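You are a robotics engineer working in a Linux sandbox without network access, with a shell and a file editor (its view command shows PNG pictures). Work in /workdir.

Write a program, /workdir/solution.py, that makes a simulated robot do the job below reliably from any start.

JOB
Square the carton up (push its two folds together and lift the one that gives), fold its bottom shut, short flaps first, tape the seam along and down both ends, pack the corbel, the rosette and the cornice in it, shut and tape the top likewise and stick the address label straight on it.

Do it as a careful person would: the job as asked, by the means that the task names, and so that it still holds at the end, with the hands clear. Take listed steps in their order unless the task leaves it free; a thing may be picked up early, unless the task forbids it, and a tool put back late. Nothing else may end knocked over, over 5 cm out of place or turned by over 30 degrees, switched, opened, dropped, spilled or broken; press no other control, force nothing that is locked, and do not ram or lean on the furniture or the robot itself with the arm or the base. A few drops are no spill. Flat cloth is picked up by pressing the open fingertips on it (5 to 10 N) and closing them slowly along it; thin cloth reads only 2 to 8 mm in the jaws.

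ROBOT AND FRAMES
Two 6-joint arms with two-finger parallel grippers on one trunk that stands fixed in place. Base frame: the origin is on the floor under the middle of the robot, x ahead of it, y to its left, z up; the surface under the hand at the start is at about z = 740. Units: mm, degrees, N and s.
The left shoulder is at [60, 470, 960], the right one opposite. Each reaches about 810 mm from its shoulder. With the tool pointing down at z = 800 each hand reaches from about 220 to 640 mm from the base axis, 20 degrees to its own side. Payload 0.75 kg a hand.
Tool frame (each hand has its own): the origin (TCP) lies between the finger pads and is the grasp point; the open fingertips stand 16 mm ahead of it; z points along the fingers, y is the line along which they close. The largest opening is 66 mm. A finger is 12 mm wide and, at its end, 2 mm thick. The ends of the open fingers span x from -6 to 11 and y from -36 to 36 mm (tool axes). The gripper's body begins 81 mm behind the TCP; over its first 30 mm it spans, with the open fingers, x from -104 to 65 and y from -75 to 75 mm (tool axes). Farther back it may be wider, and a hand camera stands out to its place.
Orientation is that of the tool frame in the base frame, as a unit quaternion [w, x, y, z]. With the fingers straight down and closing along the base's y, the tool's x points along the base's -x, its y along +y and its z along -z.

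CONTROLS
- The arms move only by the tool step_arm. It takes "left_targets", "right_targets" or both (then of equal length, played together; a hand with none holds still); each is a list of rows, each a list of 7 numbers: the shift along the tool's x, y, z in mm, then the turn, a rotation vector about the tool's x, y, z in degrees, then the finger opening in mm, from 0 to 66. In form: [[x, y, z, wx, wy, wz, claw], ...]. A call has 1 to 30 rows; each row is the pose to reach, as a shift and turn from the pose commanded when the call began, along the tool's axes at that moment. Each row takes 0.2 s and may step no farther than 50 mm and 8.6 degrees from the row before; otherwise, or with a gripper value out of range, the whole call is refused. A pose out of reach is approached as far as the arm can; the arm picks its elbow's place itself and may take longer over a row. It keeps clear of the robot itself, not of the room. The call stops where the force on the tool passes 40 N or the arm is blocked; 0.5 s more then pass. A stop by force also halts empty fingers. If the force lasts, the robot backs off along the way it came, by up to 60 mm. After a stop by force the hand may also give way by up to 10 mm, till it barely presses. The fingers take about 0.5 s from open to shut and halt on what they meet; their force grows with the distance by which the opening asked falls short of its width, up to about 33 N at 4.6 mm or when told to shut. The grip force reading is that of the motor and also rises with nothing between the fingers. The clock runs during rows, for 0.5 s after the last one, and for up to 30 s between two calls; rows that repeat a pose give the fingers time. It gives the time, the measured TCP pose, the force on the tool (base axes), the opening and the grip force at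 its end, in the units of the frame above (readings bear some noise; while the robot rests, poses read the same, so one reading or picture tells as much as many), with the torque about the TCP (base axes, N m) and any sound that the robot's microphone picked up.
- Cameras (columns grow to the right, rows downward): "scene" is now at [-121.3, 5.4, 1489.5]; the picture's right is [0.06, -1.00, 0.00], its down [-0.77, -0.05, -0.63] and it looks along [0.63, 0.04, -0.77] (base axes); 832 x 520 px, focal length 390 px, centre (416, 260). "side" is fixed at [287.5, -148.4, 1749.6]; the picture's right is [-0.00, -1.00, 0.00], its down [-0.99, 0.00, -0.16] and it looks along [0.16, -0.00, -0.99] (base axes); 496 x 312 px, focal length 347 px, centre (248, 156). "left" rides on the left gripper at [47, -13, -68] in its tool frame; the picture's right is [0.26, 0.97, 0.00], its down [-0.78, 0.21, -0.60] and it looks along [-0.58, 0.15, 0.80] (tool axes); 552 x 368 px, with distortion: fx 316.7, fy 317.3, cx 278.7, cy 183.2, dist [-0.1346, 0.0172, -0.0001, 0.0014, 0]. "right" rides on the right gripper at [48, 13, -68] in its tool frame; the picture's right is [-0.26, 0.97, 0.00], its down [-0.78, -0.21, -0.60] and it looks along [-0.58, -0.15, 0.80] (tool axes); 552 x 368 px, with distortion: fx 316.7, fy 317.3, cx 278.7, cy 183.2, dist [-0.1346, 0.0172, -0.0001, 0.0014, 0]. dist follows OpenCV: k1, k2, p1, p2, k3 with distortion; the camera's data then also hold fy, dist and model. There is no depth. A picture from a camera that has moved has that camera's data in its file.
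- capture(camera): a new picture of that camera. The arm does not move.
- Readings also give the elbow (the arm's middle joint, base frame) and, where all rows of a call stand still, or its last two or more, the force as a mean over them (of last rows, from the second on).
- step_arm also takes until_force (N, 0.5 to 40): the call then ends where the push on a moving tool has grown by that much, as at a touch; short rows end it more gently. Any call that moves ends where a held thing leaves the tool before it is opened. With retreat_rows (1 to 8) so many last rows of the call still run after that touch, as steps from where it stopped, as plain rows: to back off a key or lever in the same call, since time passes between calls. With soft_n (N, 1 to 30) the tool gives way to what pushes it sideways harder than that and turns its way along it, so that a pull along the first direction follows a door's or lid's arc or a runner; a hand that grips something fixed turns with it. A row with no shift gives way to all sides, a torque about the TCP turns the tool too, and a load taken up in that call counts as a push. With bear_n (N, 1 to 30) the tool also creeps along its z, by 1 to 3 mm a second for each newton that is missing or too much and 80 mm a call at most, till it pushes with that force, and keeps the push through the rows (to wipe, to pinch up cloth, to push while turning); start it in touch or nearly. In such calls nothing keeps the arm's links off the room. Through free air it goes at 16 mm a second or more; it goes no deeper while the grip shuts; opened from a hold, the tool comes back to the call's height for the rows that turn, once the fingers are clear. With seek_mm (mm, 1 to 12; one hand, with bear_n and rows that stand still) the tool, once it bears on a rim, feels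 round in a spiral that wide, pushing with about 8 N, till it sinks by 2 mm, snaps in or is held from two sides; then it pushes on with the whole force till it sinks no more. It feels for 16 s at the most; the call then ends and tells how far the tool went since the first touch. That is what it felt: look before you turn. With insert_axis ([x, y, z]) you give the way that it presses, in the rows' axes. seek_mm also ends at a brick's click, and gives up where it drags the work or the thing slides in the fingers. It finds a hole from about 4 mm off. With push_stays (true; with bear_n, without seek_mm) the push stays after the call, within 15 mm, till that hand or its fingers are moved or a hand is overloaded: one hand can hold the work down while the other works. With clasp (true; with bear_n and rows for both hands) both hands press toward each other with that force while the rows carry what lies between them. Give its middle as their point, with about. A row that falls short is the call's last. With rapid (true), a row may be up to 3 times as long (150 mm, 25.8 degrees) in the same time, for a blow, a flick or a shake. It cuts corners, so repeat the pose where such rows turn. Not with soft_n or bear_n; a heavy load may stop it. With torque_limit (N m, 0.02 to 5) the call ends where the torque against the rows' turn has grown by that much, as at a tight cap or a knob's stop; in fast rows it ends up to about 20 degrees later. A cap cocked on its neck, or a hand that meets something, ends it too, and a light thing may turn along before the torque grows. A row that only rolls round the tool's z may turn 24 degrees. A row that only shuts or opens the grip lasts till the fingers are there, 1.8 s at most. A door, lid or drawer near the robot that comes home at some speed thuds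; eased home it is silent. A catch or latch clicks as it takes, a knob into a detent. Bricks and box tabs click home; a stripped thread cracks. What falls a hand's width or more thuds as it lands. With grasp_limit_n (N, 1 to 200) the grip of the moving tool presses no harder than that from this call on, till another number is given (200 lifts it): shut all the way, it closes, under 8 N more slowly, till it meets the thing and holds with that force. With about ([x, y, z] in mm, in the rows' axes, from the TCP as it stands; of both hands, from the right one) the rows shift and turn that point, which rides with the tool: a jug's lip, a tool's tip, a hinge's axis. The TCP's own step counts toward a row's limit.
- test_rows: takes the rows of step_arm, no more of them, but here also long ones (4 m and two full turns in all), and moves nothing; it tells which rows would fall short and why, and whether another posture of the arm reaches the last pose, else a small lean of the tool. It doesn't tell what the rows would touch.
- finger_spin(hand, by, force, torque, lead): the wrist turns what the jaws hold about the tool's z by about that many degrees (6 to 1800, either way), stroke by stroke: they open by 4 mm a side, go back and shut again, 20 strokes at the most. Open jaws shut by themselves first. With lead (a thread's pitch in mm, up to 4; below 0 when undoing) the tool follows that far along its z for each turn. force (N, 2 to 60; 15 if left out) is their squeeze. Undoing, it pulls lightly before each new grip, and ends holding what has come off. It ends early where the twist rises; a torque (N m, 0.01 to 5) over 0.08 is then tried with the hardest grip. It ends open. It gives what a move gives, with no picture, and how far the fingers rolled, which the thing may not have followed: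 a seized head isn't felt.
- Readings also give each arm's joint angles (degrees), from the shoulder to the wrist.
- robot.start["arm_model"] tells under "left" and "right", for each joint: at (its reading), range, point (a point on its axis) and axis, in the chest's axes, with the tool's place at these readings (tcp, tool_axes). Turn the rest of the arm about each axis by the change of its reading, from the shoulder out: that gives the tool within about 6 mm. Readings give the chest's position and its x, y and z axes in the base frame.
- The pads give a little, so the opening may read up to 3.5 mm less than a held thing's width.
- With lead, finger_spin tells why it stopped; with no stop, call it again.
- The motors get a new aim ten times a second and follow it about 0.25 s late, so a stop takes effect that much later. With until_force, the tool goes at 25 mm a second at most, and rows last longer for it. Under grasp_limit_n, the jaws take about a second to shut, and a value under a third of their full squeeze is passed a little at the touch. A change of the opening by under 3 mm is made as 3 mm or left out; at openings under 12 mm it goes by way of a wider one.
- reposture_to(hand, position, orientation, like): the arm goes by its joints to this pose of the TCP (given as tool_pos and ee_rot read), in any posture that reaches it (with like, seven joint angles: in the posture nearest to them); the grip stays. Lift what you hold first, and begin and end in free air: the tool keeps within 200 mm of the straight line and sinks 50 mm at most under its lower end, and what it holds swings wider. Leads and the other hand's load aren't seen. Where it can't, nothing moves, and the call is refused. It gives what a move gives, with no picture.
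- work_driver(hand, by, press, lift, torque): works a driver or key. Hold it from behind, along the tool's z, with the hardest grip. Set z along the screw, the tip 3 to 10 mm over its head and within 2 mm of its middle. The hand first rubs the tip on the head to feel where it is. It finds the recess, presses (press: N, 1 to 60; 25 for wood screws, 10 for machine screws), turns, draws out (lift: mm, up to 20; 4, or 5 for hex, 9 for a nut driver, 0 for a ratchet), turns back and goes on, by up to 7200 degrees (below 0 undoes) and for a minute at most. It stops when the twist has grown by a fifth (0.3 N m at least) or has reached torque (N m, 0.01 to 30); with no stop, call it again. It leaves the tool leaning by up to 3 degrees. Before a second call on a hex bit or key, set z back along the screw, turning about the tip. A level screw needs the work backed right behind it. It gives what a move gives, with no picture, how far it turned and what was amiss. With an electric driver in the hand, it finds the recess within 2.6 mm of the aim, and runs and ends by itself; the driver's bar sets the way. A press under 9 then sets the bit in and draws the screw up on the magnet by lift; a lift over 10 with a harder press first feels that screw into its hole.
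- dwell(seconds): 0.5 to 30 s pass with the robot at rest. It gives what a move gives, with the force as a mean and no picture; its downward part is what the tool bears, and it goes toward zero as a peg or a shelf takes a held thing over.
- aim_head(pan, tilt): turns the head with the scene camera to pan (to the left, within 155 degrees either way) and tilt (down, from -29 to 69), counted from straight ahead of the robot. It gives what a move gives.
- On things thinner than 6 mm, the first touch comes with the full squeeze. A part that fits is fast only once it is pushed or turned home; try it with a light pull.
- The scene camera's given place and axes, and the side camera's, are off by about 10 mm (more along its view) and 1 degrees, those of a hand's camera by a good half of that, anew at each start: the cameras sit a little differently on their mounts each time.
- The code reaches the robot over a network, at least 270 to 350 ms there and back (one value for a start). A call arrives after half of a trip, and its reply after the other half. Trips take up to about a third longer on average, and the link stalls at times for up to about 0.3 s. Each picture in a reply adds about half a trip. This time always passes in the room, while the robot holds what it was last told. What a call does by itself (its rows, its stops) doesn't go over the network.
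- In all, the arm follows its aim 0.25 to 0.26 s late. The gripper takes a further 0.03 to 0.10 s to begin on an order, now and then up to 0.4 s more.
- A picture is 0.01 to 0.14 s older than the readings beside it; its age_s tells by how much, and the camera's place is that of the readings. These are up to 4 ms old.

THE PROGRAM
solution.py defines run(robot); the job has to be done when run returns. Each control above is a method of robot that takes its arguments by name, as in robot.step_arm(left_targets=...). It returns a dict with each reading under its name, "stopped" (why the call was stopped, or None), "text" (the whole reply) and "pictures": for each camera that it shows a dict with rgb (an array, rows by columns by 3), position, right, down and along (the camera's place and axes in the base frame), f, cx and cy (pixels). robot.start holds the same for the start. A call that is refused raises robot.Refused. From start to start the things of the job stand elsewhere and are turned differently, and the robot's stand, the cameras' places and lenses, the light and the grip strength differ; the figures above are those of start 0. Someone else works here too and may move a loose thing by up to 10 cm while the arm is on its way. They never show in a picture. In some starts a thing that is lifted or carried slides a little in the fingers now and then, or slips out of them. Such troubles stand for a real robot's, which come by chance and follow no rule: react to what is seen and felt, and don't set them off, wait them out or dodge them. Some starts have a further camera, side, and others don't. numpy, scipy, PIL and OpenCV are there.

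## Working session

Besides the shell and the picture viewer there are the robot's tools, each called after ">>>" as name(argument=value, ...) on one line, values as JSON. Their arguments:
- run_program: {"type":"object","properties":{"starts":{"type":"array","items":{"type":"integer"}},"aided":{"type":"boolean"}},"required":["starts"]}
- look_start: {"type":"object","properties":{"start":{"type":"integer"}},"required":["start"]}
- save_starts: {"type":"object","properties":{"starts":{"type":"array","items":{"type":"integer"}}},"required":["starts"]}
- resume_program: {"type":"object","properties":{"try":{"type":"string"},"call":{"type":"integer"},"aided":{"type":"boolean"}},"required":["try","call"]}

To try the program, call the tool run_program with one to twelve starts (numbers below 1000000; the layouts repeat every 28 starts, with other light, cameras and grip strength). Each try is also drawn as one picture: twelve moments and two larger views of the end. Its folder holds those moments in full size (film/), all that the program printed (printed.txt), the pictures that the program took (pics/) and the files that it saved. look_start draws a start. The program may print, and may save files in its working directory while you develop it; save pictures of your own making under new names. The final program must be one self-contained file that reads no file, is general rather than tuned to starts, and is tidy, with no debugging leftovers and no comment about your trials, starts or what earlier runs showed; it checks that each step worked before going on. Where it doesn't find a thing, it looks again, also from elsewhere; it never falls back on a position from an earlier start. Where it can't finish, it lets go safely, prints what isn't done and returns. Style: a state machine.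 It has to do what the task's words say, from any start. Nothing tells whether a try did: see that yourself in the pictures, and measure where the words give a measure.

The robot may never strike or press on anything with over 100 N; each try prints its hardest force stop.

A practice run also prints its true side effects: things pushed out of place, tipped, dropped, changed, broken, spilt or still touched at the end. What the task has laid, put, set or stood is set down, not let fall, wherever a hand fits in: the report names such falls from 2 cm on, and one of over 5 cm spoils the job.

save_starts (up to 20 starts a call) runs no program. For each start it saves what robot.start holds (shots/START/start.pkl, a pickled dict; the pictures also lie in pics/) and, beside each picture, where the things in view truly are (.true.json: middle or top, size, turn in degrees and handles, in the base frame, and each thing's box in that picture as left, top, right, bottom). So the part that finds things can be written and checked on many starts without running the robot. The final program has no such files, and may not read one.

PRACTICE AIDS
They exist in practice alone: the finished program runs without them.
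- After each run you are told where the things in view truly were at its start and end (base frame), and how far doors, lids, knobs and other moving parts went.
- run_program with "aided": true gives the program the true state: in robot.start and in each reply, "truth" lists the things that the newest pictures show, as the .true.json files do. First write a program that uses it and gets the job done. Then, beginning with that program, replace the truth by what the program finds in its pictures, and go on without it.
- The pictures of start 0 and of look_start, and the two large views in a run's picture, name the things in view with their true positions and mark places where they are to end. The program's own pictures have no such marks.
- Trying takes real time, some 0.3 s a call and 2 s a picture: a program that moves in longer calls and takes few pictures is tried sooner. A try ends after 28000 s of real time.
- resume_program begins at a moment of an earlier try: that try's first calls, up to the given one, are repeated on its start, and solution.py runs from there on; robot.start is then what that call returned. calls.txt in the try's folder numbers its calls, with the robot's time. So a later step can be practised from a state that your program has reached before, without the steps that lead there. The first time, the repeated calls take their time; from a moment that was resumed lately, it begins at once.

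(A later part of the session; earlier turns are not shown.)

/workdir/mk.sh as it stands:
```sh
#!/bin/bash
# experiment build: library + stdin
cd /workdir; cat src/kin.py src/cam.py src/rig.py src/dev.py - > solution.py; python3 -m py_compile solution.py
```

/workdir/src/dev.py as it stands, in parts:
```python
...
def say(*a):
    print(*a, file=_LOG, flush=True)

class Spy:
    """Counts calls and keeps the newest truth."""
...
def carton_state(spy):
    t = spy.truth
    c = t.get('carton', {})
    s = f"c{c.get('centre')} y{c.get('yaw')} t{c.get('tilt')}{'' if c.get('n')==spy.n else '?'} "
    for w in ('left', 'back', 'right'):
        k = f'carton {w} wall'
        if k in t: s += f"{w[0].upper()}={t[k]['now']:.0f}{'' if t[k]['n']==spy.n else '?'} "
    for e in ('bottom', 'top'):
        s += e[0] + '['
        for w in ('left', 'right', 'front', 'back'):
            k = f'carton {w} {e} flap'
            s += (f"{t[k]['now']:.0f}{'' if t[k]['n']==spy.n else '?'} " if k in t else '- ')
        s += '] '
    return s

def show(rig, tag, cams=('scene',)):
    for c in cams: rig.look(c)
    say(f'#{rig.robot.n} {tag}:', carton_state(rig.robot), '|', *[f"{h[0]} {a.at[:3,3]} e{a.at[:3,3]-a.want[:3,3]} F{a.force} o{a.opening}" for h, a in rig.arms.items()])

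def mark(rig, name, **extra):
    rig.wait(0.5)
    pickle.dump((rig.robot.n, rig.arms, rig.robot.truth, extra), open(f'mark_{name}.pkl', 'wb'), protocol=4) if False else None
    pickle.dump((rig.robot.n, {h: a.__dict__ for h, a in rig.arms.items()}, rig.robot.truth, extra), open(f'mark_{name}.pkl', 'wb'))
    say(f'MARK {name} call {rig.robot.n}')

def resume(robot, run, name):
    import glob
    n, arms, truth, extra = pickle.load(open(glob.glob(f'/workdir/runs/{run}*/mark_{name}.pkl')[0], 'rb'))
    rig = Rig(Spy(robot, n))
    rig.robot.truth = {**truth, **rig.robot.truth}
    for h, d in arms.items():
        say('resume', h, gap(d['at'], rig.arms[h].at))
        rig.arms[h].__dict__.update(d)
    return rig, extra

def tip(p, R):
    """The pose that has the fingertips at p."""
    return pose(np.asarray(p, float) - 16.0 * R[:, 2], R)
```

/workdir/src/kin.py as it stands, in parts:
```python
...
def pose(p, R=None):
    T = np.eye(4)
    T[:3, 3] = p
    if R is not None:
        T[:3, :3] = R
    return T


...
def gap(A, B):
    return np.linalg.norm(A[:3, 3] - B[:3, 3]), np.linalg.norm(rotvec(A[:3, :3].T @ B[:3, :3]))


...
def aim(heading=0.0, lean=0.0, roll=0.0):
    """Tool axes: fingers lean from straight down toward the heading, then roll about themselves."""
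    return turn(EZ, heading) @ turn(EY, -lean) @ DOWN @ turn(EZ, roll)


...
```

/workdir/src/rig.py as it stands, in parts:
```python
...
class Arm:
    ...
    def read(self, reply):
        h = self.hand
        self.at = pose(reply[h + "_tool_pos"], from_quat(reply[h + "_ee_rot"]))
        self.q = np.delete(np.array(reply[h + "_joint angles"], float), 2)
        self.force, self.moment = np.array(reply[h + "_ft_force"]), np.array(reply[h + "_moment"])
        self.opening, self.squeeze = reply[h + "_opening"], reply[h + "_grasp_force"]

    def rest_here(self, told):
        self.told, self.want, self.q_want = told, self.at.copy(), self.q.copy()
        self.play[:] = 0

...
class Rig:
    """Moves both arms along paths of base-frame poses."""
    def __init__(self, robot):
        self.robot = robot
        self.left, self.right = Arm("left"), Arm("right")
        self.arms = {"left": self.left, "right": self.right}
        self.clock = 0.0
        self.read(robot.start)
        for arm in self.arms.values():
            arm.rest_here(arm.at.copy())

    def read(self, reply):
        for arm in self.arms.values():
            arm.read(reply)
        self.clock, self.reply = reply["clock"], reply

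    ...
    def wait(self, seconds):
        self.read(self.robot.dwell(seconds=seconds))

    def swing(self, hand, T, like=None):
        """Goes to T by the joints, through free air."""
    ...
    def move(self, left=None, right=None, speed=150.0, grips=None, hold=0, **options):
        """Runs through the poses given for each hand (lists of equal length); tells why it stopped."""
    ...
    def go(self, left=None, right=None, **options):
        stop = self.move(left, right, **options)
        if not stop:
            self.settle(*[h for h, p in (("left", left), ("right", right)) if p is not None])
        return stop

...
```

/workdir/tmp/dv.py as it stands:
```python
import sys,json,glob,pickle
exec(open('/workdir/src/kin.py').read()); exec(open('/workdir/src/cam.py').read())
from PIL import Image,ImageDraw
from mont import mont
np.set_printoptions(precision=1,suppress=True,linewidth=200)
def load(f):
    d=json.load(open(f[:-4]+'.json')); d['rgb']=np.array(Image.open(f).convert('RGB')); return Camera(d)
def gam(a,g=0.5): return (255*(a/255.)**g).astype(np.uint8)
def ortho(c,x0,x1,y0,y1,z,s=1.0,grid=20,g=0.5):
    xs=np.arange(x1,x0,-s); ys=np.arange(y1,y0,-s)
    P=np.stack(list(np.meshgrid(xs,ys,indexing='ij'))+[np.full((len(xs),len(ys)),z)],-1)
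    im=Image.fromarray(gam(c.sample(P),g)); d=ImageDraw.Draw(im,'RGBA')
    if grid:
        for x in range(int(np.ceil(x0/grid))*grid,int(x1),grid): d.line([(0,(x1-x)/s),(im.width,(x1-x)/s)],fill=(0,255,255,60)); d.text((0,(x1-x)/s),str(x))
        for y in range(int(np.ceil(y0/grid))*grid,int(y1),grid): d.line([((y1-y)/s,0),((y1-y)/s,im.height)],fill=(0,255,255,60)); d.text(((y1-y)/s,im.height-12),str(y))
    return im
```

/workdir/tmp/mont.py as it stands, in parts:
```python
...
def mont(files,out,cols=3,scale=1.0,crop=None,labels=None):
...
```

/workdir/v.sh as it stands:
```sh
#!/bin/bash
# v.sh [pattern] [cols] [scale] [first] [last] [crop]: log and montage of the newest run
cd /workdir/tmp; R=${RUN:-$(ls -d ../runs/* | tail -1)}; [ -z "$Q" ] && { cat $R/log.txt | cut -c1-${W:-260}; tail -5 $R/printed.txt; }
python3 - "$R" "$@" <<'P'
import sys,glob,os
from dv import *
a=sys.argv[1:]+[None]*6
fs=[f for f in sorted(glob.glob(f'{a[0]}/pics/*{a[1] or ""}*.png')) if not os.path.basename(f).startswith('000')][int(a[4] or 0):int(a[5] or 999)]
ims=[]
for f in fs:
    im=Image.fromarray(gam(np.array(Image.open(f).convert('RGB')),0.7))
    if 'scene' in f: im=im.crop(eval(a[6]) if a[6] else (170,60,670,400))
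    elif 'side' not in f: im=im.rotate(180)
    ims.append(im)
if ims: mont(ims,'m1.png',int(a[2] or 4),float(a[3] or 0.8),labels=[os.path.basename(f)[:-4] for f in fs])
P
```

>>> run_program(starts=[6], aided=true)

```text
start 6: the program ran to its end; ended at 61 s after 43 calls; force stops 1, the hardest at 45 N; side effects: none; picture: runs/007_start6/film.png
truly, at the start (base frame, mm): carton middle [390.0, -140.0, 742.0], turned -90.0 degrees; corbel middle [280.0, 93.0, 765.0], turned -57.0 degrees; carton inside top [348.0, -140.0, 818.0], turned -90.0 degrees; rosette middle [495.0, 129.0, 751.0], turned 53.0 degrees; cornice middle [587.0, 16.0, 757.0], turned 3.0 degrees; address label middle [585.0, -365.0, 815.0], turned -90.0 degrees; carton back wall middle [390.0, -290.0, 751.0], turned to 178.0 degrees (shut 90.0, open 0.0); brass wing nut middle [320.0, 228.0, 750.0], turned -90.0 degrees; brass wing nut middle [390.0, 228.0, 750.0], turned -90.0 degrees; carton back bottom flap middle [304.0, -290.0, 751.0], turned to 0.0 degrees (shut 90.0, open 0.0); carton left wall middle [390.0, -110.0, 748.0], turned to 2.0 degrees (shut 90.0, open 0.0); carton front bottom flap middle [304.0, -140.0, 742.0], turned to 0.0 degrees (shut 90.0, open 0.0); carton left bottom flap middle [308.0, -110.0, 748.0], turned to 0.0 degrees (shut 90.0, open 0.0); push knob middle [475.0, 230.0, 763.0], turned -90.0 degrees; green pillar middle [405.0, 300.0, 789.0], turned -90.0 degrees; carton back top flap middle [476.0, -290.0, 751.0], turned to 0.0 degrees (shut 90.0, open 0.0)
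truly, at the end (base frame, mm): carton middle [407.0, -55.0, 742.0], turned -88.0 degrees; corbel middle [280.0, 93.0, 765.0], turned -57.0 degrees; carton inside top [365.0, -57.0, 818.0], turned -88.0 degrees; rosette middle [495.0, 129.0, 751.0], turned 53.0 degrees; cornice middle [590.0, 15.0, 757.0], turned 3.0 degrees; address label middle [585.0, -365.0, 815.0], turned -90.0 degrees; carton left wall middle [405.0, -10.0, 789.0], turned to 35.7 degrees (shut 90.0, open 0.0); carton left top flap middle [487.0, -7.0, 789.0], turned to 0.0 degrees (shut 90.0, open 0.0); carton left bottom flap middle [323.0, -13.0, 789.0], turned to 0.1 degrees (shut 90.0, open 0.0); brass wing nut middle [390.0, 228.0, 750.0], turned -90.0 degrees; push knob middle [475.0, 230.0, 763.0], turned -90.0 degrees; carton front top flap middle [493.0, -52.0, 742.0], turned to 0.2 degrees (shut 90.0, open 0.0); carton right wall middle [414.0, -222.0, 786.0], turned to 35.7 degrees (shut 90.0, open 0.0); carton front bottom flap middle [321.0, -59.0, 742.0], turned to 0.2 degrees (shut 90.0, open 0.0); brass wing nut middle [320.0, 228.0, 750.0], turned -90.0 degrees; carton right bottom flap middle [331.0, -225.0, 786.0], turned to -0.0 degrees (shut 90.0, open 0.0)
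truly, parts that move: carton back wall turns from 90 (shut) to 0 (open) degrees: 178 at the start, 89.9 to 178 on the way, 144.3 at the end; carton back bottom flap turns from 90 (shut) to 0 (open) degrees: 0 at the start, 0 to 0 on the way, 0 at the end; carton left wall turns from 90 (shut) to 0 (open) degrees: 2 at the start, 2 to 90.1 on the way, 35.7 at the end; carton front bottom flap turns from 90 (shut) to 0 (open) degrees: 0 at the start, 0 to 0.2 on the way, 0.2 at the end; carton left bottom flap turns from 90 (shut) to 0 (open) degrees: 0 at the start, 0 to 0.1 on the way, 0.1 at the end; carton back top flap turns from 90 (shut) to 0 (open) degrees: 0 at the start, 0 to 0 on the way, 0 at the end; carton left top flap turns from 90 (shut) to 0 (open) degrees: 0 at the start, 0 to 0 on the way, 0 at the end; carton front top flap turns from 90 (shut) to 0 (open) degrees: 0 at the start, 0 to 0.2 on the way, 0.2 at the end
```

```bash
cd /workdir; W=230 ./v.sh "" 4 0.8 2 18
```

```text
#13 down: c[390.0, -140.0, 742.0] y-90.0 t0 L=2 B=178 b[0 - 0? 0 ] t[0 - 0 0 ]  | l [392.9  40.6 756.9] e[ 2.9 -1.3  7.2] F[-4.5  5.7  4.1] o40.0 r [ 389.2 -410.3  758.3] e[-0.8 -0.3  2.3] F[-0.8 -0.1  2.6] o40.0
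#15 slid: c[388.0, -80.0, 742.0] y-89.0 t0 L=2 B=178 b[0 - 0 0 ] t[0 - 0 0 ]  | l [393.5  39.9 756.6] e[ 3.5 -2.   6.9] F[-4.3  4.8  5. ] o40.0 r [ 391.5 -343.   758.7] e[ 1.5 -1.   2.7] F[-6.7 -2.7  3.3] o40.0
#19 slid: c[388.0, -78.0, 742.0] y-90.0 t0 L=2 B=178 R=2 b[0 -0 0? 0 ] t[0 -0 0 0 ]  | l [393.8  39.6 756.5] e[ 3.8 -2.3  6.8] F[-3.1  4.2  3.1] o40.0 r [ 397.8 -353.7  762.2] e[ 7.8 -0.7  9.3] F[ 4.3 -1.7 17.3] o39.6
MARK down call 20
#24 in: c[388.0, -78.0, 742.0] y-90.0 t0 L=2 B=178 R=2 b[0 -0 0? 0 ] t[0 -0 0 0 ]  | l [392.9  33.3 756.6] e[ 2.9 -2.6  6.9] F[-4.7  5.8  4.9] o40.0 r [ 398.3 -354.1  762. ] e[  8.3 -14.1   9.1] F[ -9.3 -13.4  28. ] o40.8
#26 a10: c[390.0, -76.0, 745.0] y-89.0 t2 L=2 B=178 R=2 b[0 -0 0? 0 ] t[0 -0 0 0 ]  | l [394.7  34.4 756.4] e[ 4.7 -1.5  6.7] F[-5.1  7.5  4.9] o40.0 r [ 390.8 -344.8  775.2] e[ 0.8 -7.4 -0.6] F[ 6.6 -3.1 -7.5] o40.0
#28 a20: c[391.0, -75.0, 751.0] y-89.0 t5 L=2 B=178 R=2 b[0 -0 0? 0 ] t[0 -0 0 0 ]  | l [396.2  35.8 756.2] e[ 6.2 -0.1  6.5] F[-4.2  8.3  5.6] o40.4 r [ 391.  -342.2  798. ] e[  1.  -10.8  -0. ] F[ 6.7 -6.1 -5.9] o40.0
#30 a30: c[395.0, -71.0, 757.0] y-90.0 t9 L=2 B=178 R=2 b[0 -0 0? 0 ] t[0 -0 0 0 ]  | l [399.9  38.4 756.2] e[9.9 2.5 6.5] F[-4.   8.5  6.9] o40.4 r [ 393.4 -336.9  817.9] e[  3.4 -15.7  -0.8] F[ 0.8 -8.2 -3.6] o40.0
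#32 a45: c[401.0, -68.0, 750.0] y-90.0 t4 L=25 B=155 R=25 b[0 -0 0? 0 ] t[0 -0 0 0 ]  | l [406.4  43.7 756. ] e[16.4  7.8  6.3] F[-2.5 11.9  7.6] o40.4 r [ 402.  -326.6  847.5] e[ 12.  -27.8   2.2] F[ -0.9 -17.   -0.9] o40.0
#34 a60: c[403.0, -69.0, 742.0] y-89.0 t0 L=50 B=131 R=50 b[0 -0 0? 0 ] t[0 -0 0 0 ]  | l [407.3  44.4 755.9] e[17.3  8.5  6.2] F[-2.  12.4  6.5] o40.0 r [ 402.5 -288.8  872.9] e[ 12.5 -19.5   8.1] F[ -5.8 -14.5   8.1] o40.8
   STOP 35 ['stopped in row 5 (right hand): the force on the tool passed its limit at 45 N (the readings are from after the stop); the commanded pose is now the measured one']
#36 a75: c[408.0, -67.0, 743.0] y-88.0 t1 L=58 B=122 R=58 b[0 -0 0? 0 ] t[0 -0 0 0 ]  | l [410.9  47.9 756.1] e[20.9 12.   6.4] F[0.3 0.2 0.8] o40.0 r [ 411.2 -270.2  889.8] e[0. 0. 0.] F[ 3.  -1.4  1.9] o40.0
#38 a90: c[408.0, -68.0, 742.0] y-91.0 t0 L=90 B=90 R=90 b[0 -0 0? 0 ] t[0 -0 0 0 ]  | l [414.7  51.8 755.4] e[24.7 15.9  5.7] F[-0.4  2.4  2. ] o40.0 r [ 399.8 -196.7  889.4] e[ 9.8  1.  12.7] F[ 0.5 -2.1  4.6] o40.0
MARK up call 39
#41 off: c[407.0, -55.0, 742.0] y-88.0 t0 L=36 B=144? R=36 b[0 -0 0 0? ] t[0 -0? 0 0? ]  | l [404.2  75.4 793.5] e[14.2 13.5  2.8] F[ 6.1 -6.6 -8. ] o40.0 r [ 389.5 -336.   920.1] e[-0.5  2.   6.2] F[ 0.8  0.1 -5.7] o40.0
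#43 later: c[407.0, -55.0, 742.0] y-88.0 t0 L=36 B=144? R=36 b[0 -0 0 0? ] t[0 -0? 0 0? ]  | l [404.   76.6 794.3] e[14.  14.7  3.6] F[ 4.5 -4.6 -6.4] o40.0 r [ 390.4 -336.5  922. ] e[0.4 1.5 8.1] F[ 0.8  0.4 -4.6] o40.0
```

View /workdir/tmp/m1.png

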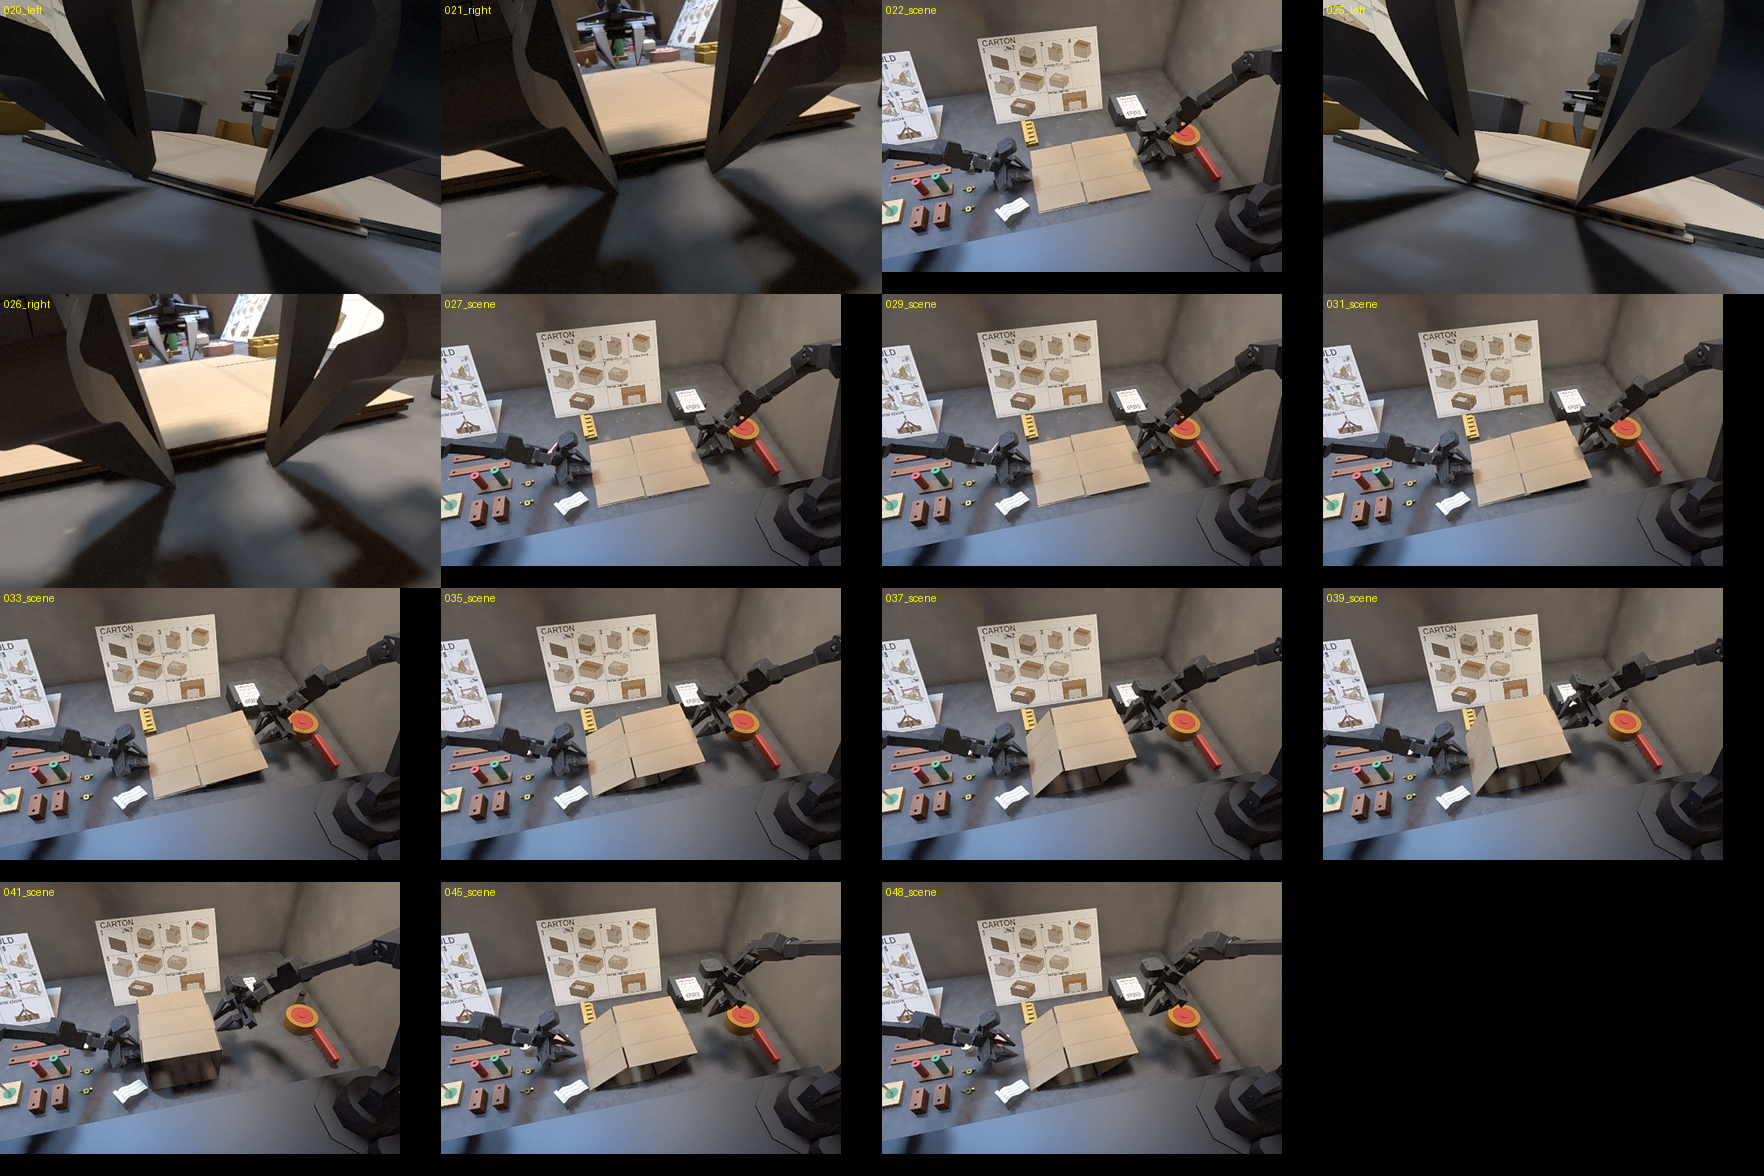

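```bash
cd /workdir; ./mk.sh <<'E'
def run(robot):
    rig,_=resume(robot,'007','up'); L,R=rig.left,rig.right
    RR=aim(90,55); RL=aim(-90,48)
    def arc(a,r=120): return tip([405,-175-r*math.cos(math.radians(a))-6,742+r*math.sin(math.radians(a))],RR)
    rig.wait(20); show(rig,'held 20')
    rig.move(right=[arc(a) for a in (80,60,45,30)],speed=40); show(rig,'rel')
    rig.move(right=[arc(a) for a in (45,60,75,90)],speed=40); show(rig,'90')
    for a in (97,104,111,120):
        rig.move(right=arc(a),speed=40); show(rig,f'a{a}')
    rig.move(right=[arc(a) for a in (100,80,60,45,30)],speed=40); show(rig,'rel')
E
```

```text
(no output)
```

>>> resume_program(try="runs/007_start6", call=39, aided=true)

```text
start 6: the program ran to its end; ended at 95 s after 16 calls; force stops 1, the hardest at 45 N; side effects: none; picture: runs/008_start6/film.png
truly, at the start (base frame, mm): carton middle [390.0, -140.0, 742.0], turned -90.0 degrees; corbel middle [280.0, 93.0, 765.0], turned -57.0 degrees; carton inside top [348.0, -140.0, 818.0], turned -90.0 degrees; rosette middle [495.0, 129.0, 751.0], turned 53.0 degrees; cornice middle [587.0, 16.0, 757.0], turned 3.0 degrees; address label middle [585.0, -365.0, 815.0], turned -90.0 degrees; carton back wall middle [390.0, -290.0, 751.0], turned to 178.0 degrees (shut 90.0, open 0.0); brass wing nut middle [320.0, 228.0, 750.0], turned -90.0 degrees; brass wing nut middle [390.0, 228.0, 750.0], turned -90.0 degrees; carton back bottom flap middle [304.0, -290.0, 751.0], turned to 0.0 degrees (shut 90.0, open 0.0); carton left wall middle [390.0, -110.0, 748.0], turned to 2.0 degrees (shut 90.0, open 0.0); carton front bottom flap middle [304.0, -140.0, 742.0], turned to 0.0 degrees (shut 90.0, open 0.0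); carton left bottom flap middle [308.0, -110.0, 748.0], turned to 0.0 degrees (shut 90.0, open 0.0); push knob middle [475.0, 230.0, 763.0], turned -90.0 degrees; green pillar middle [405.0, 300.0, 789.0], turned -90.0 degrees; carton back top flap middle [476.0, -290.0, 751.0], turned to 0.0 degrees (shut 90.0, open 0.0)
truly, at the end (base frame, mm): carton middle [415.0, -66.0, 742.0], turned -88.0 degrees; corbel middle [280.0, 93.0, 765.0], turned -57.0 degrees; carton inside top [373.0, -68.0, 818.0], turned -88.0 degrees; rosette middle [496.0, 130.0, 751.0], turned 53.0 degrees; cornice middle [610.0, 20.0, 757.0], turned 2.0 degrees; address label middle [585.0, -365.0, 815.0], turned -90.0 degrees; carton right wall middle [421.0, -228.0, 793.0], turned to 42.1 degrees (shut 90.0, open 0.0); carton left wall middle [413.0, -16.0, 795.0], turned to 42.1 degrees (shut 90.0, open 0.0); carton right bottom flap middle [339.0, -231.0, 792.0], turned to -0.0 degrees (shut 90.0, open 0.0); carton left top flap middle [495.0, -13.0, 795.0], turned to 0.0 degrees (shut 90.0, open 0.0); carton back wall middle [419.0, -178.0, 846.0], turned to 137.9 degrees (shut 90.0, open 0.0); carton left bottom flap middle [330.0, -19.0, 795.0], turned to 0.1 degrees (shut 90.0, open 0.0); carton back bottom flap middle [333.0, -181.0, 846.0], turned to 0.0 degrees (shut 90.0, open 0.0); carton right top flap middle [503.0, -225.0, 792.0], turned to -0.0 degrees (shut 90.0, open 0.0); carton front top flap middle [501.0, -63.0, 742.0], turned to 0.3 degrees (shut 90.0, open 0.0); carton front bottom flap middle [328.0, -70.0, 742.0], turned to 0.2 degrees (shut 90.0, open 0.0)
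truly, parts that move: carton back wall turns from 90 (shut) to 0 (open) degrees: 178 at the start, 88.4 to 178 on the way, 137.9 at the end; carton back bottom flap turns from 90 (shut) to 0 (open) degrees: 0 at the start, 0 to 0 on the way, 0 at the end; carton left wall turns from 90 (shut) to 0 (open) degrees: 2 at the start, 2 to 91.7 on the way, 42.1 at the end; carton front bottom flap turns from 90 (shut) to 0 (open) degrees: 0 at the start, 0 to 0.2 on the way, 0.2 at the end; carton left bottom flap turns from 90 (shut) to 0 (open) degrees: 0 at the start, 0 to 0.1 on the way, 0.1 at the end; carton back top flap turns from 90 (shut) to 0 (open) degrees: 0 at the start, 0 to 0 on the way, 0 at the end; carton left top flap turns from 90 (shut) to 0 (open) degrees: 0 at the start, 0 to 0 on the way, 0 at the end; carton front top flap turns from 90 (shut) to 0 (open) degrees: 0 at the start, 0 to 0.3 on the way, 0.3 at the end
```

```bash
cd /workdir; W=230 ./v.sh "" 4 0.8 0 18; head -3 $(ls -d runs/* | tail -1)/calls.txt;  tail -3 $(ls -d runs/* | tail -1)/calls.txt
```

```text
resume left (np.float64(0.1414213562373266), np.float64(0.0))
resume right (np.float64(0.331662479035504), np.float64(0.12148636986614884))
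#41 held 20: c[407.0, -69.0, 742.0] y-91.0 t0 L=90 B=90 R=90? b[0 -0 0 0 ] t[0 -0 0 0 ]  | l [414.7  51.3 755.3] e[24.7 15.4  5.6] F[-0.3  2.5  0.7] o40.0 r [ 398.  -197.2  885.5] e[8.  0.5 8.8] F[-1.  -1.6  3.2] o40.0
#43 rel: c[410.0, -67.0, 742.0] y-89.0 t0 L=42 B=138 R=90? b[0 -0 0 0 ] t[0 -0? 0 0 ]  | l [411.5  48.2 755.5] e[21.5 12.3  5.8] F[-0.8  0.5  0.8] o40.0 r [ 404.4 -296.7  816.8] e[-0.6  1.3  5.6] F[-3.4  0.6  2.8] o40.0
#45 90: c[413.0, -64.0, 776.0] y-88.0 t19 L=63 B=117 R=63 b[0 -0 0 0 ] t[0 -0 0 0? ]  | l [412.1  48.8 755.9] e[22.1 12.9  6.2] F[-0.3  0.9  0.9] o40.0 r [ 408.5 -194.7  877.6] e[ 3.5 -0.6  6.4] F[-5.6 -4.8  2.3] o40.0
#47 a97: c[415.0, -65.0, 775.0] y-87.0 t19 L=79 B=101 R=79 b[0 -0 0 0 ] t[0 -0 0 0? ]  | l [414.   50.4 755.3] e[24.  14.5  5.6] F[-0.4  2.8  0. ] o40.0 r [ 410.8 -181.7  877.9] e[ 5.8 -2.2  7.6] F[-7.5 -5.9  4.1] o40.0
#49 a104: c[419.0, -63.0, 774.0] y-87.0 t18 L=87 B=93 R=87 b[0 -0 0 0 ] t[0 -0 0 0? ]  | l [417.6  53.9 755.3] e[27.6 18.   5.6] F[0.5 4.8 1.1] o40.0 r [ 413.9 -173.4  875.1] e[ 8.9 -8.3  7.5] F[-6.9 -9.9  5.2] o40.4
#51 a111: c[425.0, -57.0, 773.0] y-88.0 t17 L=88 B=92 R=88 b[0 -0 0 0? ] t[0 -0 0 0? ]  | l [425.1  60.6 755.1] e[35.1 24.7  5.4] F[1.3 7.3 1.8] o40.0 r [ 419.  -167.5  872.6] e[ 14.  -16.4   9.4] F[ -8.9 -16.    6.1] o40.4
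#53 a120: c[433.0, -49.0, 767.0] y-88.0 t14 L=92 B=88 R=92 b[0 -0 0 0? ] t[0 -0 0 0? ]  | l [435.7  70.2 754.9] e[45.7 34.3  5.2] F[ 3.4 10.   3.7] o39.6 r [ 426.8 -161.6  861.2] e[ 21.8 -27.5   6.1] F[ -8.7 -22.    7.9] o40.8
#55 rel: c[415.0, -66.0, 742.0] y-88.0 t0 L=42 B=138 R=42? b[0 -0 0 0 ] t[0 -0? 0 0 ]  | l [411.6  48.6 755.3] e[21.6 12.7  5.6] F[-0.1  0.2 -0.2] o40.0 r [ 402.8 -295.7  817. ] e[-2.2  2.3  5.8] F[-3.1  0.1  4.1] o40.0
1 2.8 s reposture_to
2 5.4 s reposture_to
3 6.9 s aim_head
53 87.6 s capture
54 93.8 s step_arm
55 94.2 s capture
```

```bash
cd /workdir
./mk.sh <<'E'
def run(robot):
    rig=Rig(Spy(robot)); L,R=rig.left,rig.right
    rig.swing('left',pose([330,200,1080],aim(-90,50)))
    rig.robot.aim_head(pan=0,tilt=45)
    P=[370,-90,1000]
    rig.swing('right',pose(P,aim(0,0)))
    rig.go(right=pose(P,aim(0,0)),grips={'right':0})
    rig.go(left=pose([350,130,1050],aim(-90,60)))
    for ro in (0,45,90,135):
        rig.go(right=pose(P,aim(ro,0)),grips={'right':0 if ro<90 else 66}); show(rig,'r',('left',))
    rig.go(right=pose([100+300,-90,1000],aim(180,0))); show(rig,'r',('left','scene'))
    rig.go(left=pose([300,200,950],aim(-90,0)))
    rig.go(left=pose([300,200,900],aim(-100,30)));show(rig,'r',('left',))
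E
cd tmp; python3 -c "
from dv import *
for s in (0,1,8):
  c=load(f'../shots/{s}/pics/000_scene.png'); d=load(f'../shots/{s}/pics/000_side.png')
  ims=[ortho(k,100,400,-300,300,z,1.0,50,g=.45) for z in (740,830) for k in (c,d)]
  if s==0: A=ims
  if s==8: mont(A+ims,'m2.png',2,1)
"
```

```text
(no output)
```

>>> run_program(starts=[6])

```text
start 6: the program ran to its end; ended at 37 s after 26 calls; force stops 0; side effects: none; picture: runs/009_start6/film.png
truly, at the start (base frame, mm): carton middle [390.0, -140.0, 742.0], turned -90.0 degrees; corbel middle [280.0, 93.0, 765.0], turned -57.0 degrees; carton inside top [348.0, -140.0, 818.0], turned -90.0 degrees; rosette middle [495.0, 129.0, 751.0], turned 53.0 degrees; cornice middle [587.0, 16.0, 757.0], turned 3.0 degrees; address label middle [585.0, -365.0, 815.0], turned -90.0 degrees; carton back wall middle [390.0, -290.0, 751.0], turned to 178.0 degrees (shut 90.0, open 0.0); brass wing nut middle [320.0, 228.0, 750.0], turned -90.0 degrees; brass wing nut middle [390.0, 228.0, 750.0], turned -90.0 degrees; carton back bottom flap middle [304.0, -290.0, 751.0], turned to 0.0 degrees (shut 90.0, open 0.0); carton left wall middle [390.0, -110.0, 748.0], turned to 2.0 degrees (shut 90.0, open 0.0); carton front bottom flap middle [304.0, -140.0, 742.0], turned to 0.0 degrees (shut 90.0, open 0.0); carton left bottom flap middle [308.0, -110.0, 748.0], turned to 0.0 degrees (shut 90.0, open 0.0); push knob middle [475.0, 230.0, 763.0], turned -90.0 degrees; green pillar middle [405.0, 300.0, 789.0], turned -90.0 degrees; carton back top flap middle [476.0, -290.0, 751.0], turned to 0.0 degrees (shut 90.0, open 0.0)
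truly, at the end (base frame, mm): carton middle [390.0, -140.0, 742.0], turned -90.0 degrees; corbel middle [280.0, 93.0, 765.0], turned -57.0 degrees; carton inside top [348.0, -140.0, 818.0], turned -90.0 degrees; rosette middle [495.0, 129.0, 751.0], turned 53.0 degrees; cornice middle [587.0, 16.0, 757.0], turned 3.0 degrees; address label middle [585.0, -365.0, 815.0], turned -90.0 degrees; brass wing nut middle [320.0, 228.0, 750.0], turned -90.0 degrees; cheek block middle [310.0, 298.0, 760.0], turned -90.0 degrees; brass wing nut middle [390.0, 228.0, 750.0], turned -90.0 degrees; green pillar middle [405.0, 300.0, 789.0], turned -90.0 degrees; cheek block middle [310.0, 360.0, 760.0], turned -90.0 degrees; push knob middle [475.0, 230.0, 763.0], turned -90.0 degrees; red pillar middle [405.0, 360.0, 784.0], turned -90.0 degrees; carton left wall middle [390.0, -110.0, 748.0], turned to 2.0 degrees (shut 90.0, open 0.0); carton left top flap middle [472.0, -110.0, 748.0], turned to 0.0 degrees (shut 90.0, open 0.0); carton left bottom flap middle [308.0, -110.0, 748.0], turned to 0.0 degrees (shut 90.0, open 0.0)
truly, parts that move: carton back wall turns from 90 (shut) to 0 (open) degrees: 178 at the start, 178 to 178 on the way, 178 at the end; carton back bottom flap turns from 90 (shut) to 0 (open) degrees: 0 at the start, 0 to 0 on the way, 0 at the end; carton left wall turns from 90 (shut) to 0 (open) degrees: 2 at the start, 2 to 2 on the way, 2 at the end; carton front bottom flap turns from 90 (shut) to 0 (open) degrees: 0 at the start, 0 to 0 on the way, 0 at the end; carton left bottom flap turns from 90 (shut) to 0 (open) degrees: 0 at the start, 0 to 0 on the way, 0 at the end; carton back top flap turns from 90 (shut) to 0 (open) degrees: 0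 at the start, 0 to 0 on the way, 0 at the end; carton left top flap turns from 90 (shut) to 0 (open) degrees: 0 at the start, 0 to 0 on the way, 0 at the end; carton front top flap turns from 90 (shut) to 0 (open) degrees: 0 at the start, 0 to 0 on the way, 0 at the end
```

```bash
cd /workdir; Q=1 ./v.sh "" 3 1.1 0 6
```

```text
(no output)
```

View /workdir/tmp/m1.png

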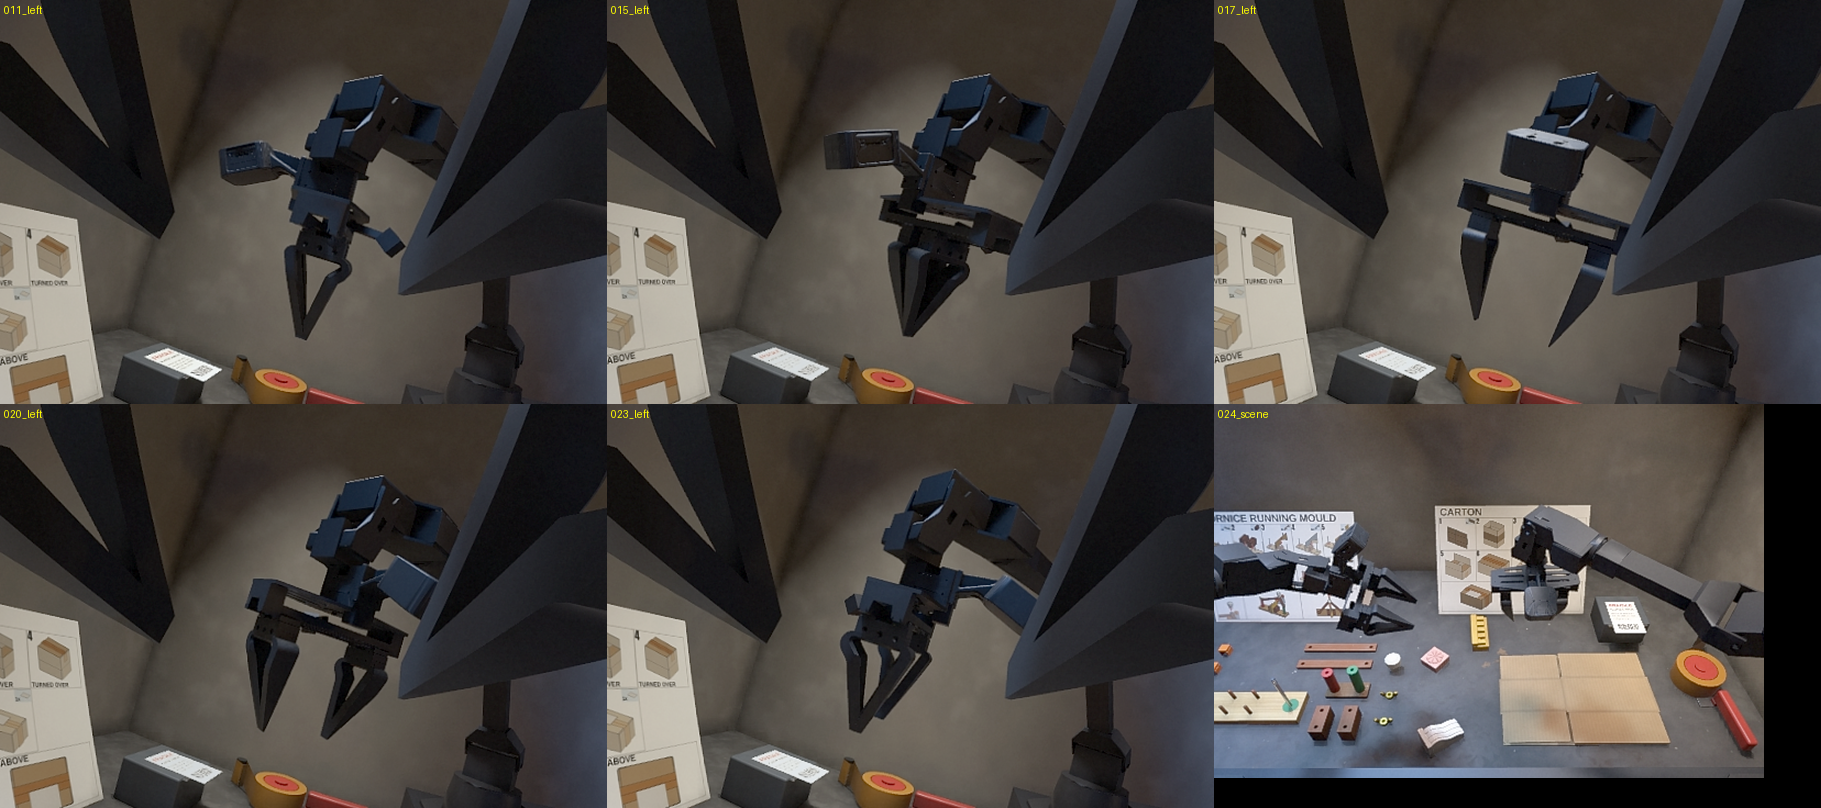

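View /workdir/tmp/m2.png

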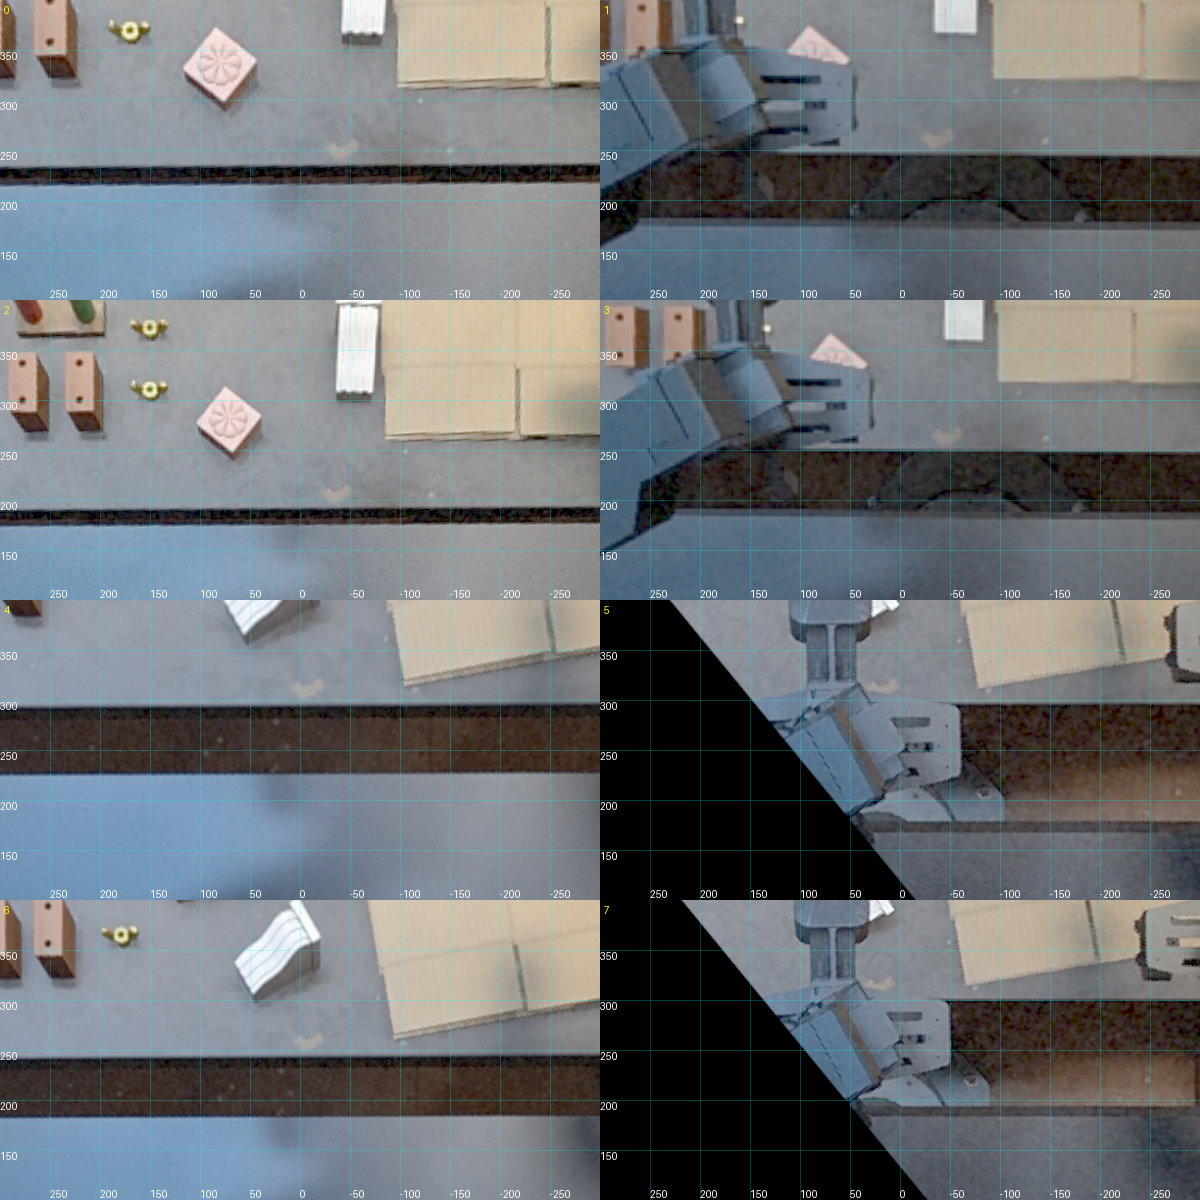

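```bash
cd /workdir
python3 - <<'E'
s=open('/workdir/src/rig.py').read()
s=s.replace('''                arm.rest_here(arm.at.copy())
        return stop
''','''                arm.rest_here(arm.at.copy())
        if stop and "now the measured one" in self.reply["text"]:
            for arm in self.arms.values():
                arm.rest_here(arm.at.copy())
        return stop
''')
open('/workdir/src/rig.py','w').write(s)
s=open('/workdir/src/dev.py').read()
s=s.replace('''def tip(p, R):
    """The pose that has the fingertips at p."""
    return pose(np.asarray(p, float) - 16.0 * R[:, 2], R)''','''def tip(p, R, y=0.0):
    """The pose that has the fingertips at p."""
    return pose(np.asarray(p, float) - 16.0 * R[:, 2] - y * R[:, 1], R)
def cs(a):
    return math.cos(math.radians(a)), math.sin(math.radians(a))''')
s=s.replace("""    pickle.dump((rig.robot.n, rig.arms, rig.robot.truth, extra), open(f'mark_{name}.pkl', 'wb'), protocol=4) if False else None\n""","")
s=s.replace("say('resume', h, gap(d['at'], rig.arms[h].at))","assert gap(d['at'], rig.arms[h].at)[0] < 3")
s=s.replace("""f"{h[0]} {a.at[:3,3]} e{a.at[:3,3]-a.want[:3,3]} F{a.force} o{a.opening}\"""","""f"{h[0]} e{(a.at[:3,3]-a.want[:3,3]).round().astype(int)} F{a.force.round().astype(int)}\"""")
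s=s.replace("""s = f"c{c.get('centre')} y""","""s = f"c{[int(v) for v in c.get('centre',[])]} y""")
open('/workdir/src/dev.py','w').write(s)
E
./mk.sh <<'E'
def run(robot):
    rig=Rig(Spy(robot)); L,R=rig.left,rig.right
    X=440
    RL=aim(-90,45,-90)
    def rr(lean): return aim(90,lean,90)
    low=lambda Rm:(-1 if Rm[2,1]>0 else 1)
    def rt(y,z,lean,o=66): return tip([X,y,z],rr(lean),low(rr(30))*o/2)
    say(rr(30),RL)
    rig.swing('left',tip([X,80,930],RL)); rig.swing('right',rt(-410,930,15))
    rig.robot.aim_head(pan=-5,tilt=50)
    rig.go(tip([X,55,800],RL),rt(-410,800,15,20),grips={'left':0,'right':20})
    rig.go(tip([X,55,750],RL),rt(-410,750,15,20)); 
    rig.move(tip([X,50,741],RL),rt(-410,740,15,20),speed=40); show(rig,'down')
    rig.move(right=rt(-322,740,15,20),speed=60); show(rig,'slid')
    rig.move(right=rt(-335,755,15,20),speed=60)
    rig.go(right=rt(-330,748,45),grips={'right':66})
    rig.move(right=rt(-330,738,45),speed=60); show(rig,'slid',('left','right','scene'))
    mark(rig,'down')
    rig.move(tip([X,42,741],RL),rt(-300,739,45),speed=30); show(rig,'in',('left','right','scene'))
    H=-168
    for a in (10,20,30,45,60,75,88):
        c,s=cs(a); d=10+a/3
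        rig.move(right=rt(H-147*c+d*.707,740+147*s-d*.707+5,45),speed=40); show(rig,f'a{a}')
    mark(rig,'up')
    show(rig,'',('right','side'))
E
```

```text
(no output)
```

>>> run_program(starts=[15], aided=true)

```text
start 15: the program ran to its end; ended at 52 s after 45 calls; force stops 0; side effects: sample carton left is still touched; sample carton right is still touched; sample carton back is still touched; picture: runs/010_start15/film.png
truly, at the start (base frame, mm): corbel middle [631.0, -51.0, 765.0], turned -94.0 degrees; carton inside top [398.0, -140.0, 818.0], turned -90.0 degrees; rosette middle [560.0, 111.0, 751.0], turned -10.0 degrees; cornice middle [644.0, -221.0, 757.0], turned -154.0 degrees; address label middle [635.0, -365.0, 815.0], turned -90.0 degrees; mould stock middle [485.0, 760.0, 811.0], turned -90.0 degrees; mould slipper middle [405.0, 560.0, 800.0], turned -90.0 degrees; zinc cornice profile middle [485.0, 820.0, 794.0], turned -90.0 degrees; carton back bottom flap middle [354.0, -290.0, 751.0], turned to 0.0 degrees (shut 90.0, open 0.0); carton back wall middle [440.0, -290.0, 751.0], turned to 178.0 degrees (shut 90.0, open 0.0); packing piece middle [420.0, 880.0, 805.0], turned -90.0 degrees; carton back top flap middle [526.0, -290.0, 751.0], turned to 0.0 degrees (shut 90.0, open 0.0); red tape gun middle [449.0, -521.0, 769.0], turned 2.0 degrees; carton front bottom flap middle [354.0, -140.0, 742.0], turned to 0.0 degrees (shut 90.0, open 0.0); red pillar middle [455.0, 360.0, 784.0], turned -90.0 degrees; carton left bottom flap middle [358.0, -110.0, 748.0], turned to 0.0 degrees (shut 90.0, open 0.0)
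truly, at the end (base frame, mm): carton middle [470.0, -37.0, 796.0], turned -91.0 degrees; corbel middle [631.0, -51.0, 765.0], turned -94.0 degrees; carton inside top [428.0, 4.0, 861.0], turned -91.0 degrees; rosette middle [560.0, 111.0, 751.0], turned -10.0 degrees; cornice middle [644.0, -221.0, 757.0], turned -154.0 degrees; address label middle [635.0, -365.0, 815.0], turned -90.0 degrees; carton back wall middle [468.0, -160.0, 881.0], turned to 178.0 degrees (shut 90.0, open 0.0); carton left wall middle [470.0, -8.0, 785.0], turned to 2.0 degrees (shut 90.0, open 0.0); carton back top flap middle [554.0, -162.0, 881.0], turned to 0.0 degrees (shut 90.0, open 0.0); carton right bottom flap middle [385.0, -188.0, 891.0], turned to 0.1 degrees (shut 90.0, open 0.0); carton back bottom flap middle [381.0, -159.0, 881.0], turned to 0.0 degrees (shut 90.0, open 0.0); carton left bottom flap middle [388.0, -6.0, 785.0], turned to 0.0 degrees (shut 90.0, open 0.0); carton left top flap middle [553.0, -9.0, 786.0], turned to 0.0 degrees (shut 90.0, open 0.0); carton front bottom flap middle [384.0, -35.0, 796.0], turned to 0.0 degrees (shut 90.0, open 0.0); carton front top flap middle [556.0, -38.0, 796.0], turned to 0.0 degrees (shut 90.0, open 0.0); brass wing nut middle [440.0, 228.0, 750.0], turned -90.0 degrees
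truly, parts that move: carton back bottom flap turns from 90 (shut) to 0 (open) degrees: 0 at the start, 0 to 0 on the way, 0 at the end; carton back wall turns from 90 (shut) to 0 (open) degrees: 178 at the start, 178 to 178 on the way, 178 at the end; carton back top flap turns from 90 (shut) to 0 (open) degrees: 0 at the start, 0 to 0 on the way, 0 at the end; carton front bottom flap turns from 90 (shut) to 0 (open) degrees: 0 at the start, 0 to 0 on the way, 0 at the end; carton left bottom flap turns from 90 (shut) to 0 (open) degrees: 0 at the start, 0 to 0 on the way, 0 at the end; carton left wall turns from 90 (shut) to 0 (open) degrees: 2 at the start, 2 to 2 on the way, 2 at the end; carton left top flap turns from 90 (shut) to 0 (open) degrees: 0 at the start, 0 to 0 on the way, 0 at the end; carton front top flap turns from 90 (shut) to 0 (open) degrees: 0 at the start, 0 to 0 on the way, 0 at the end
```

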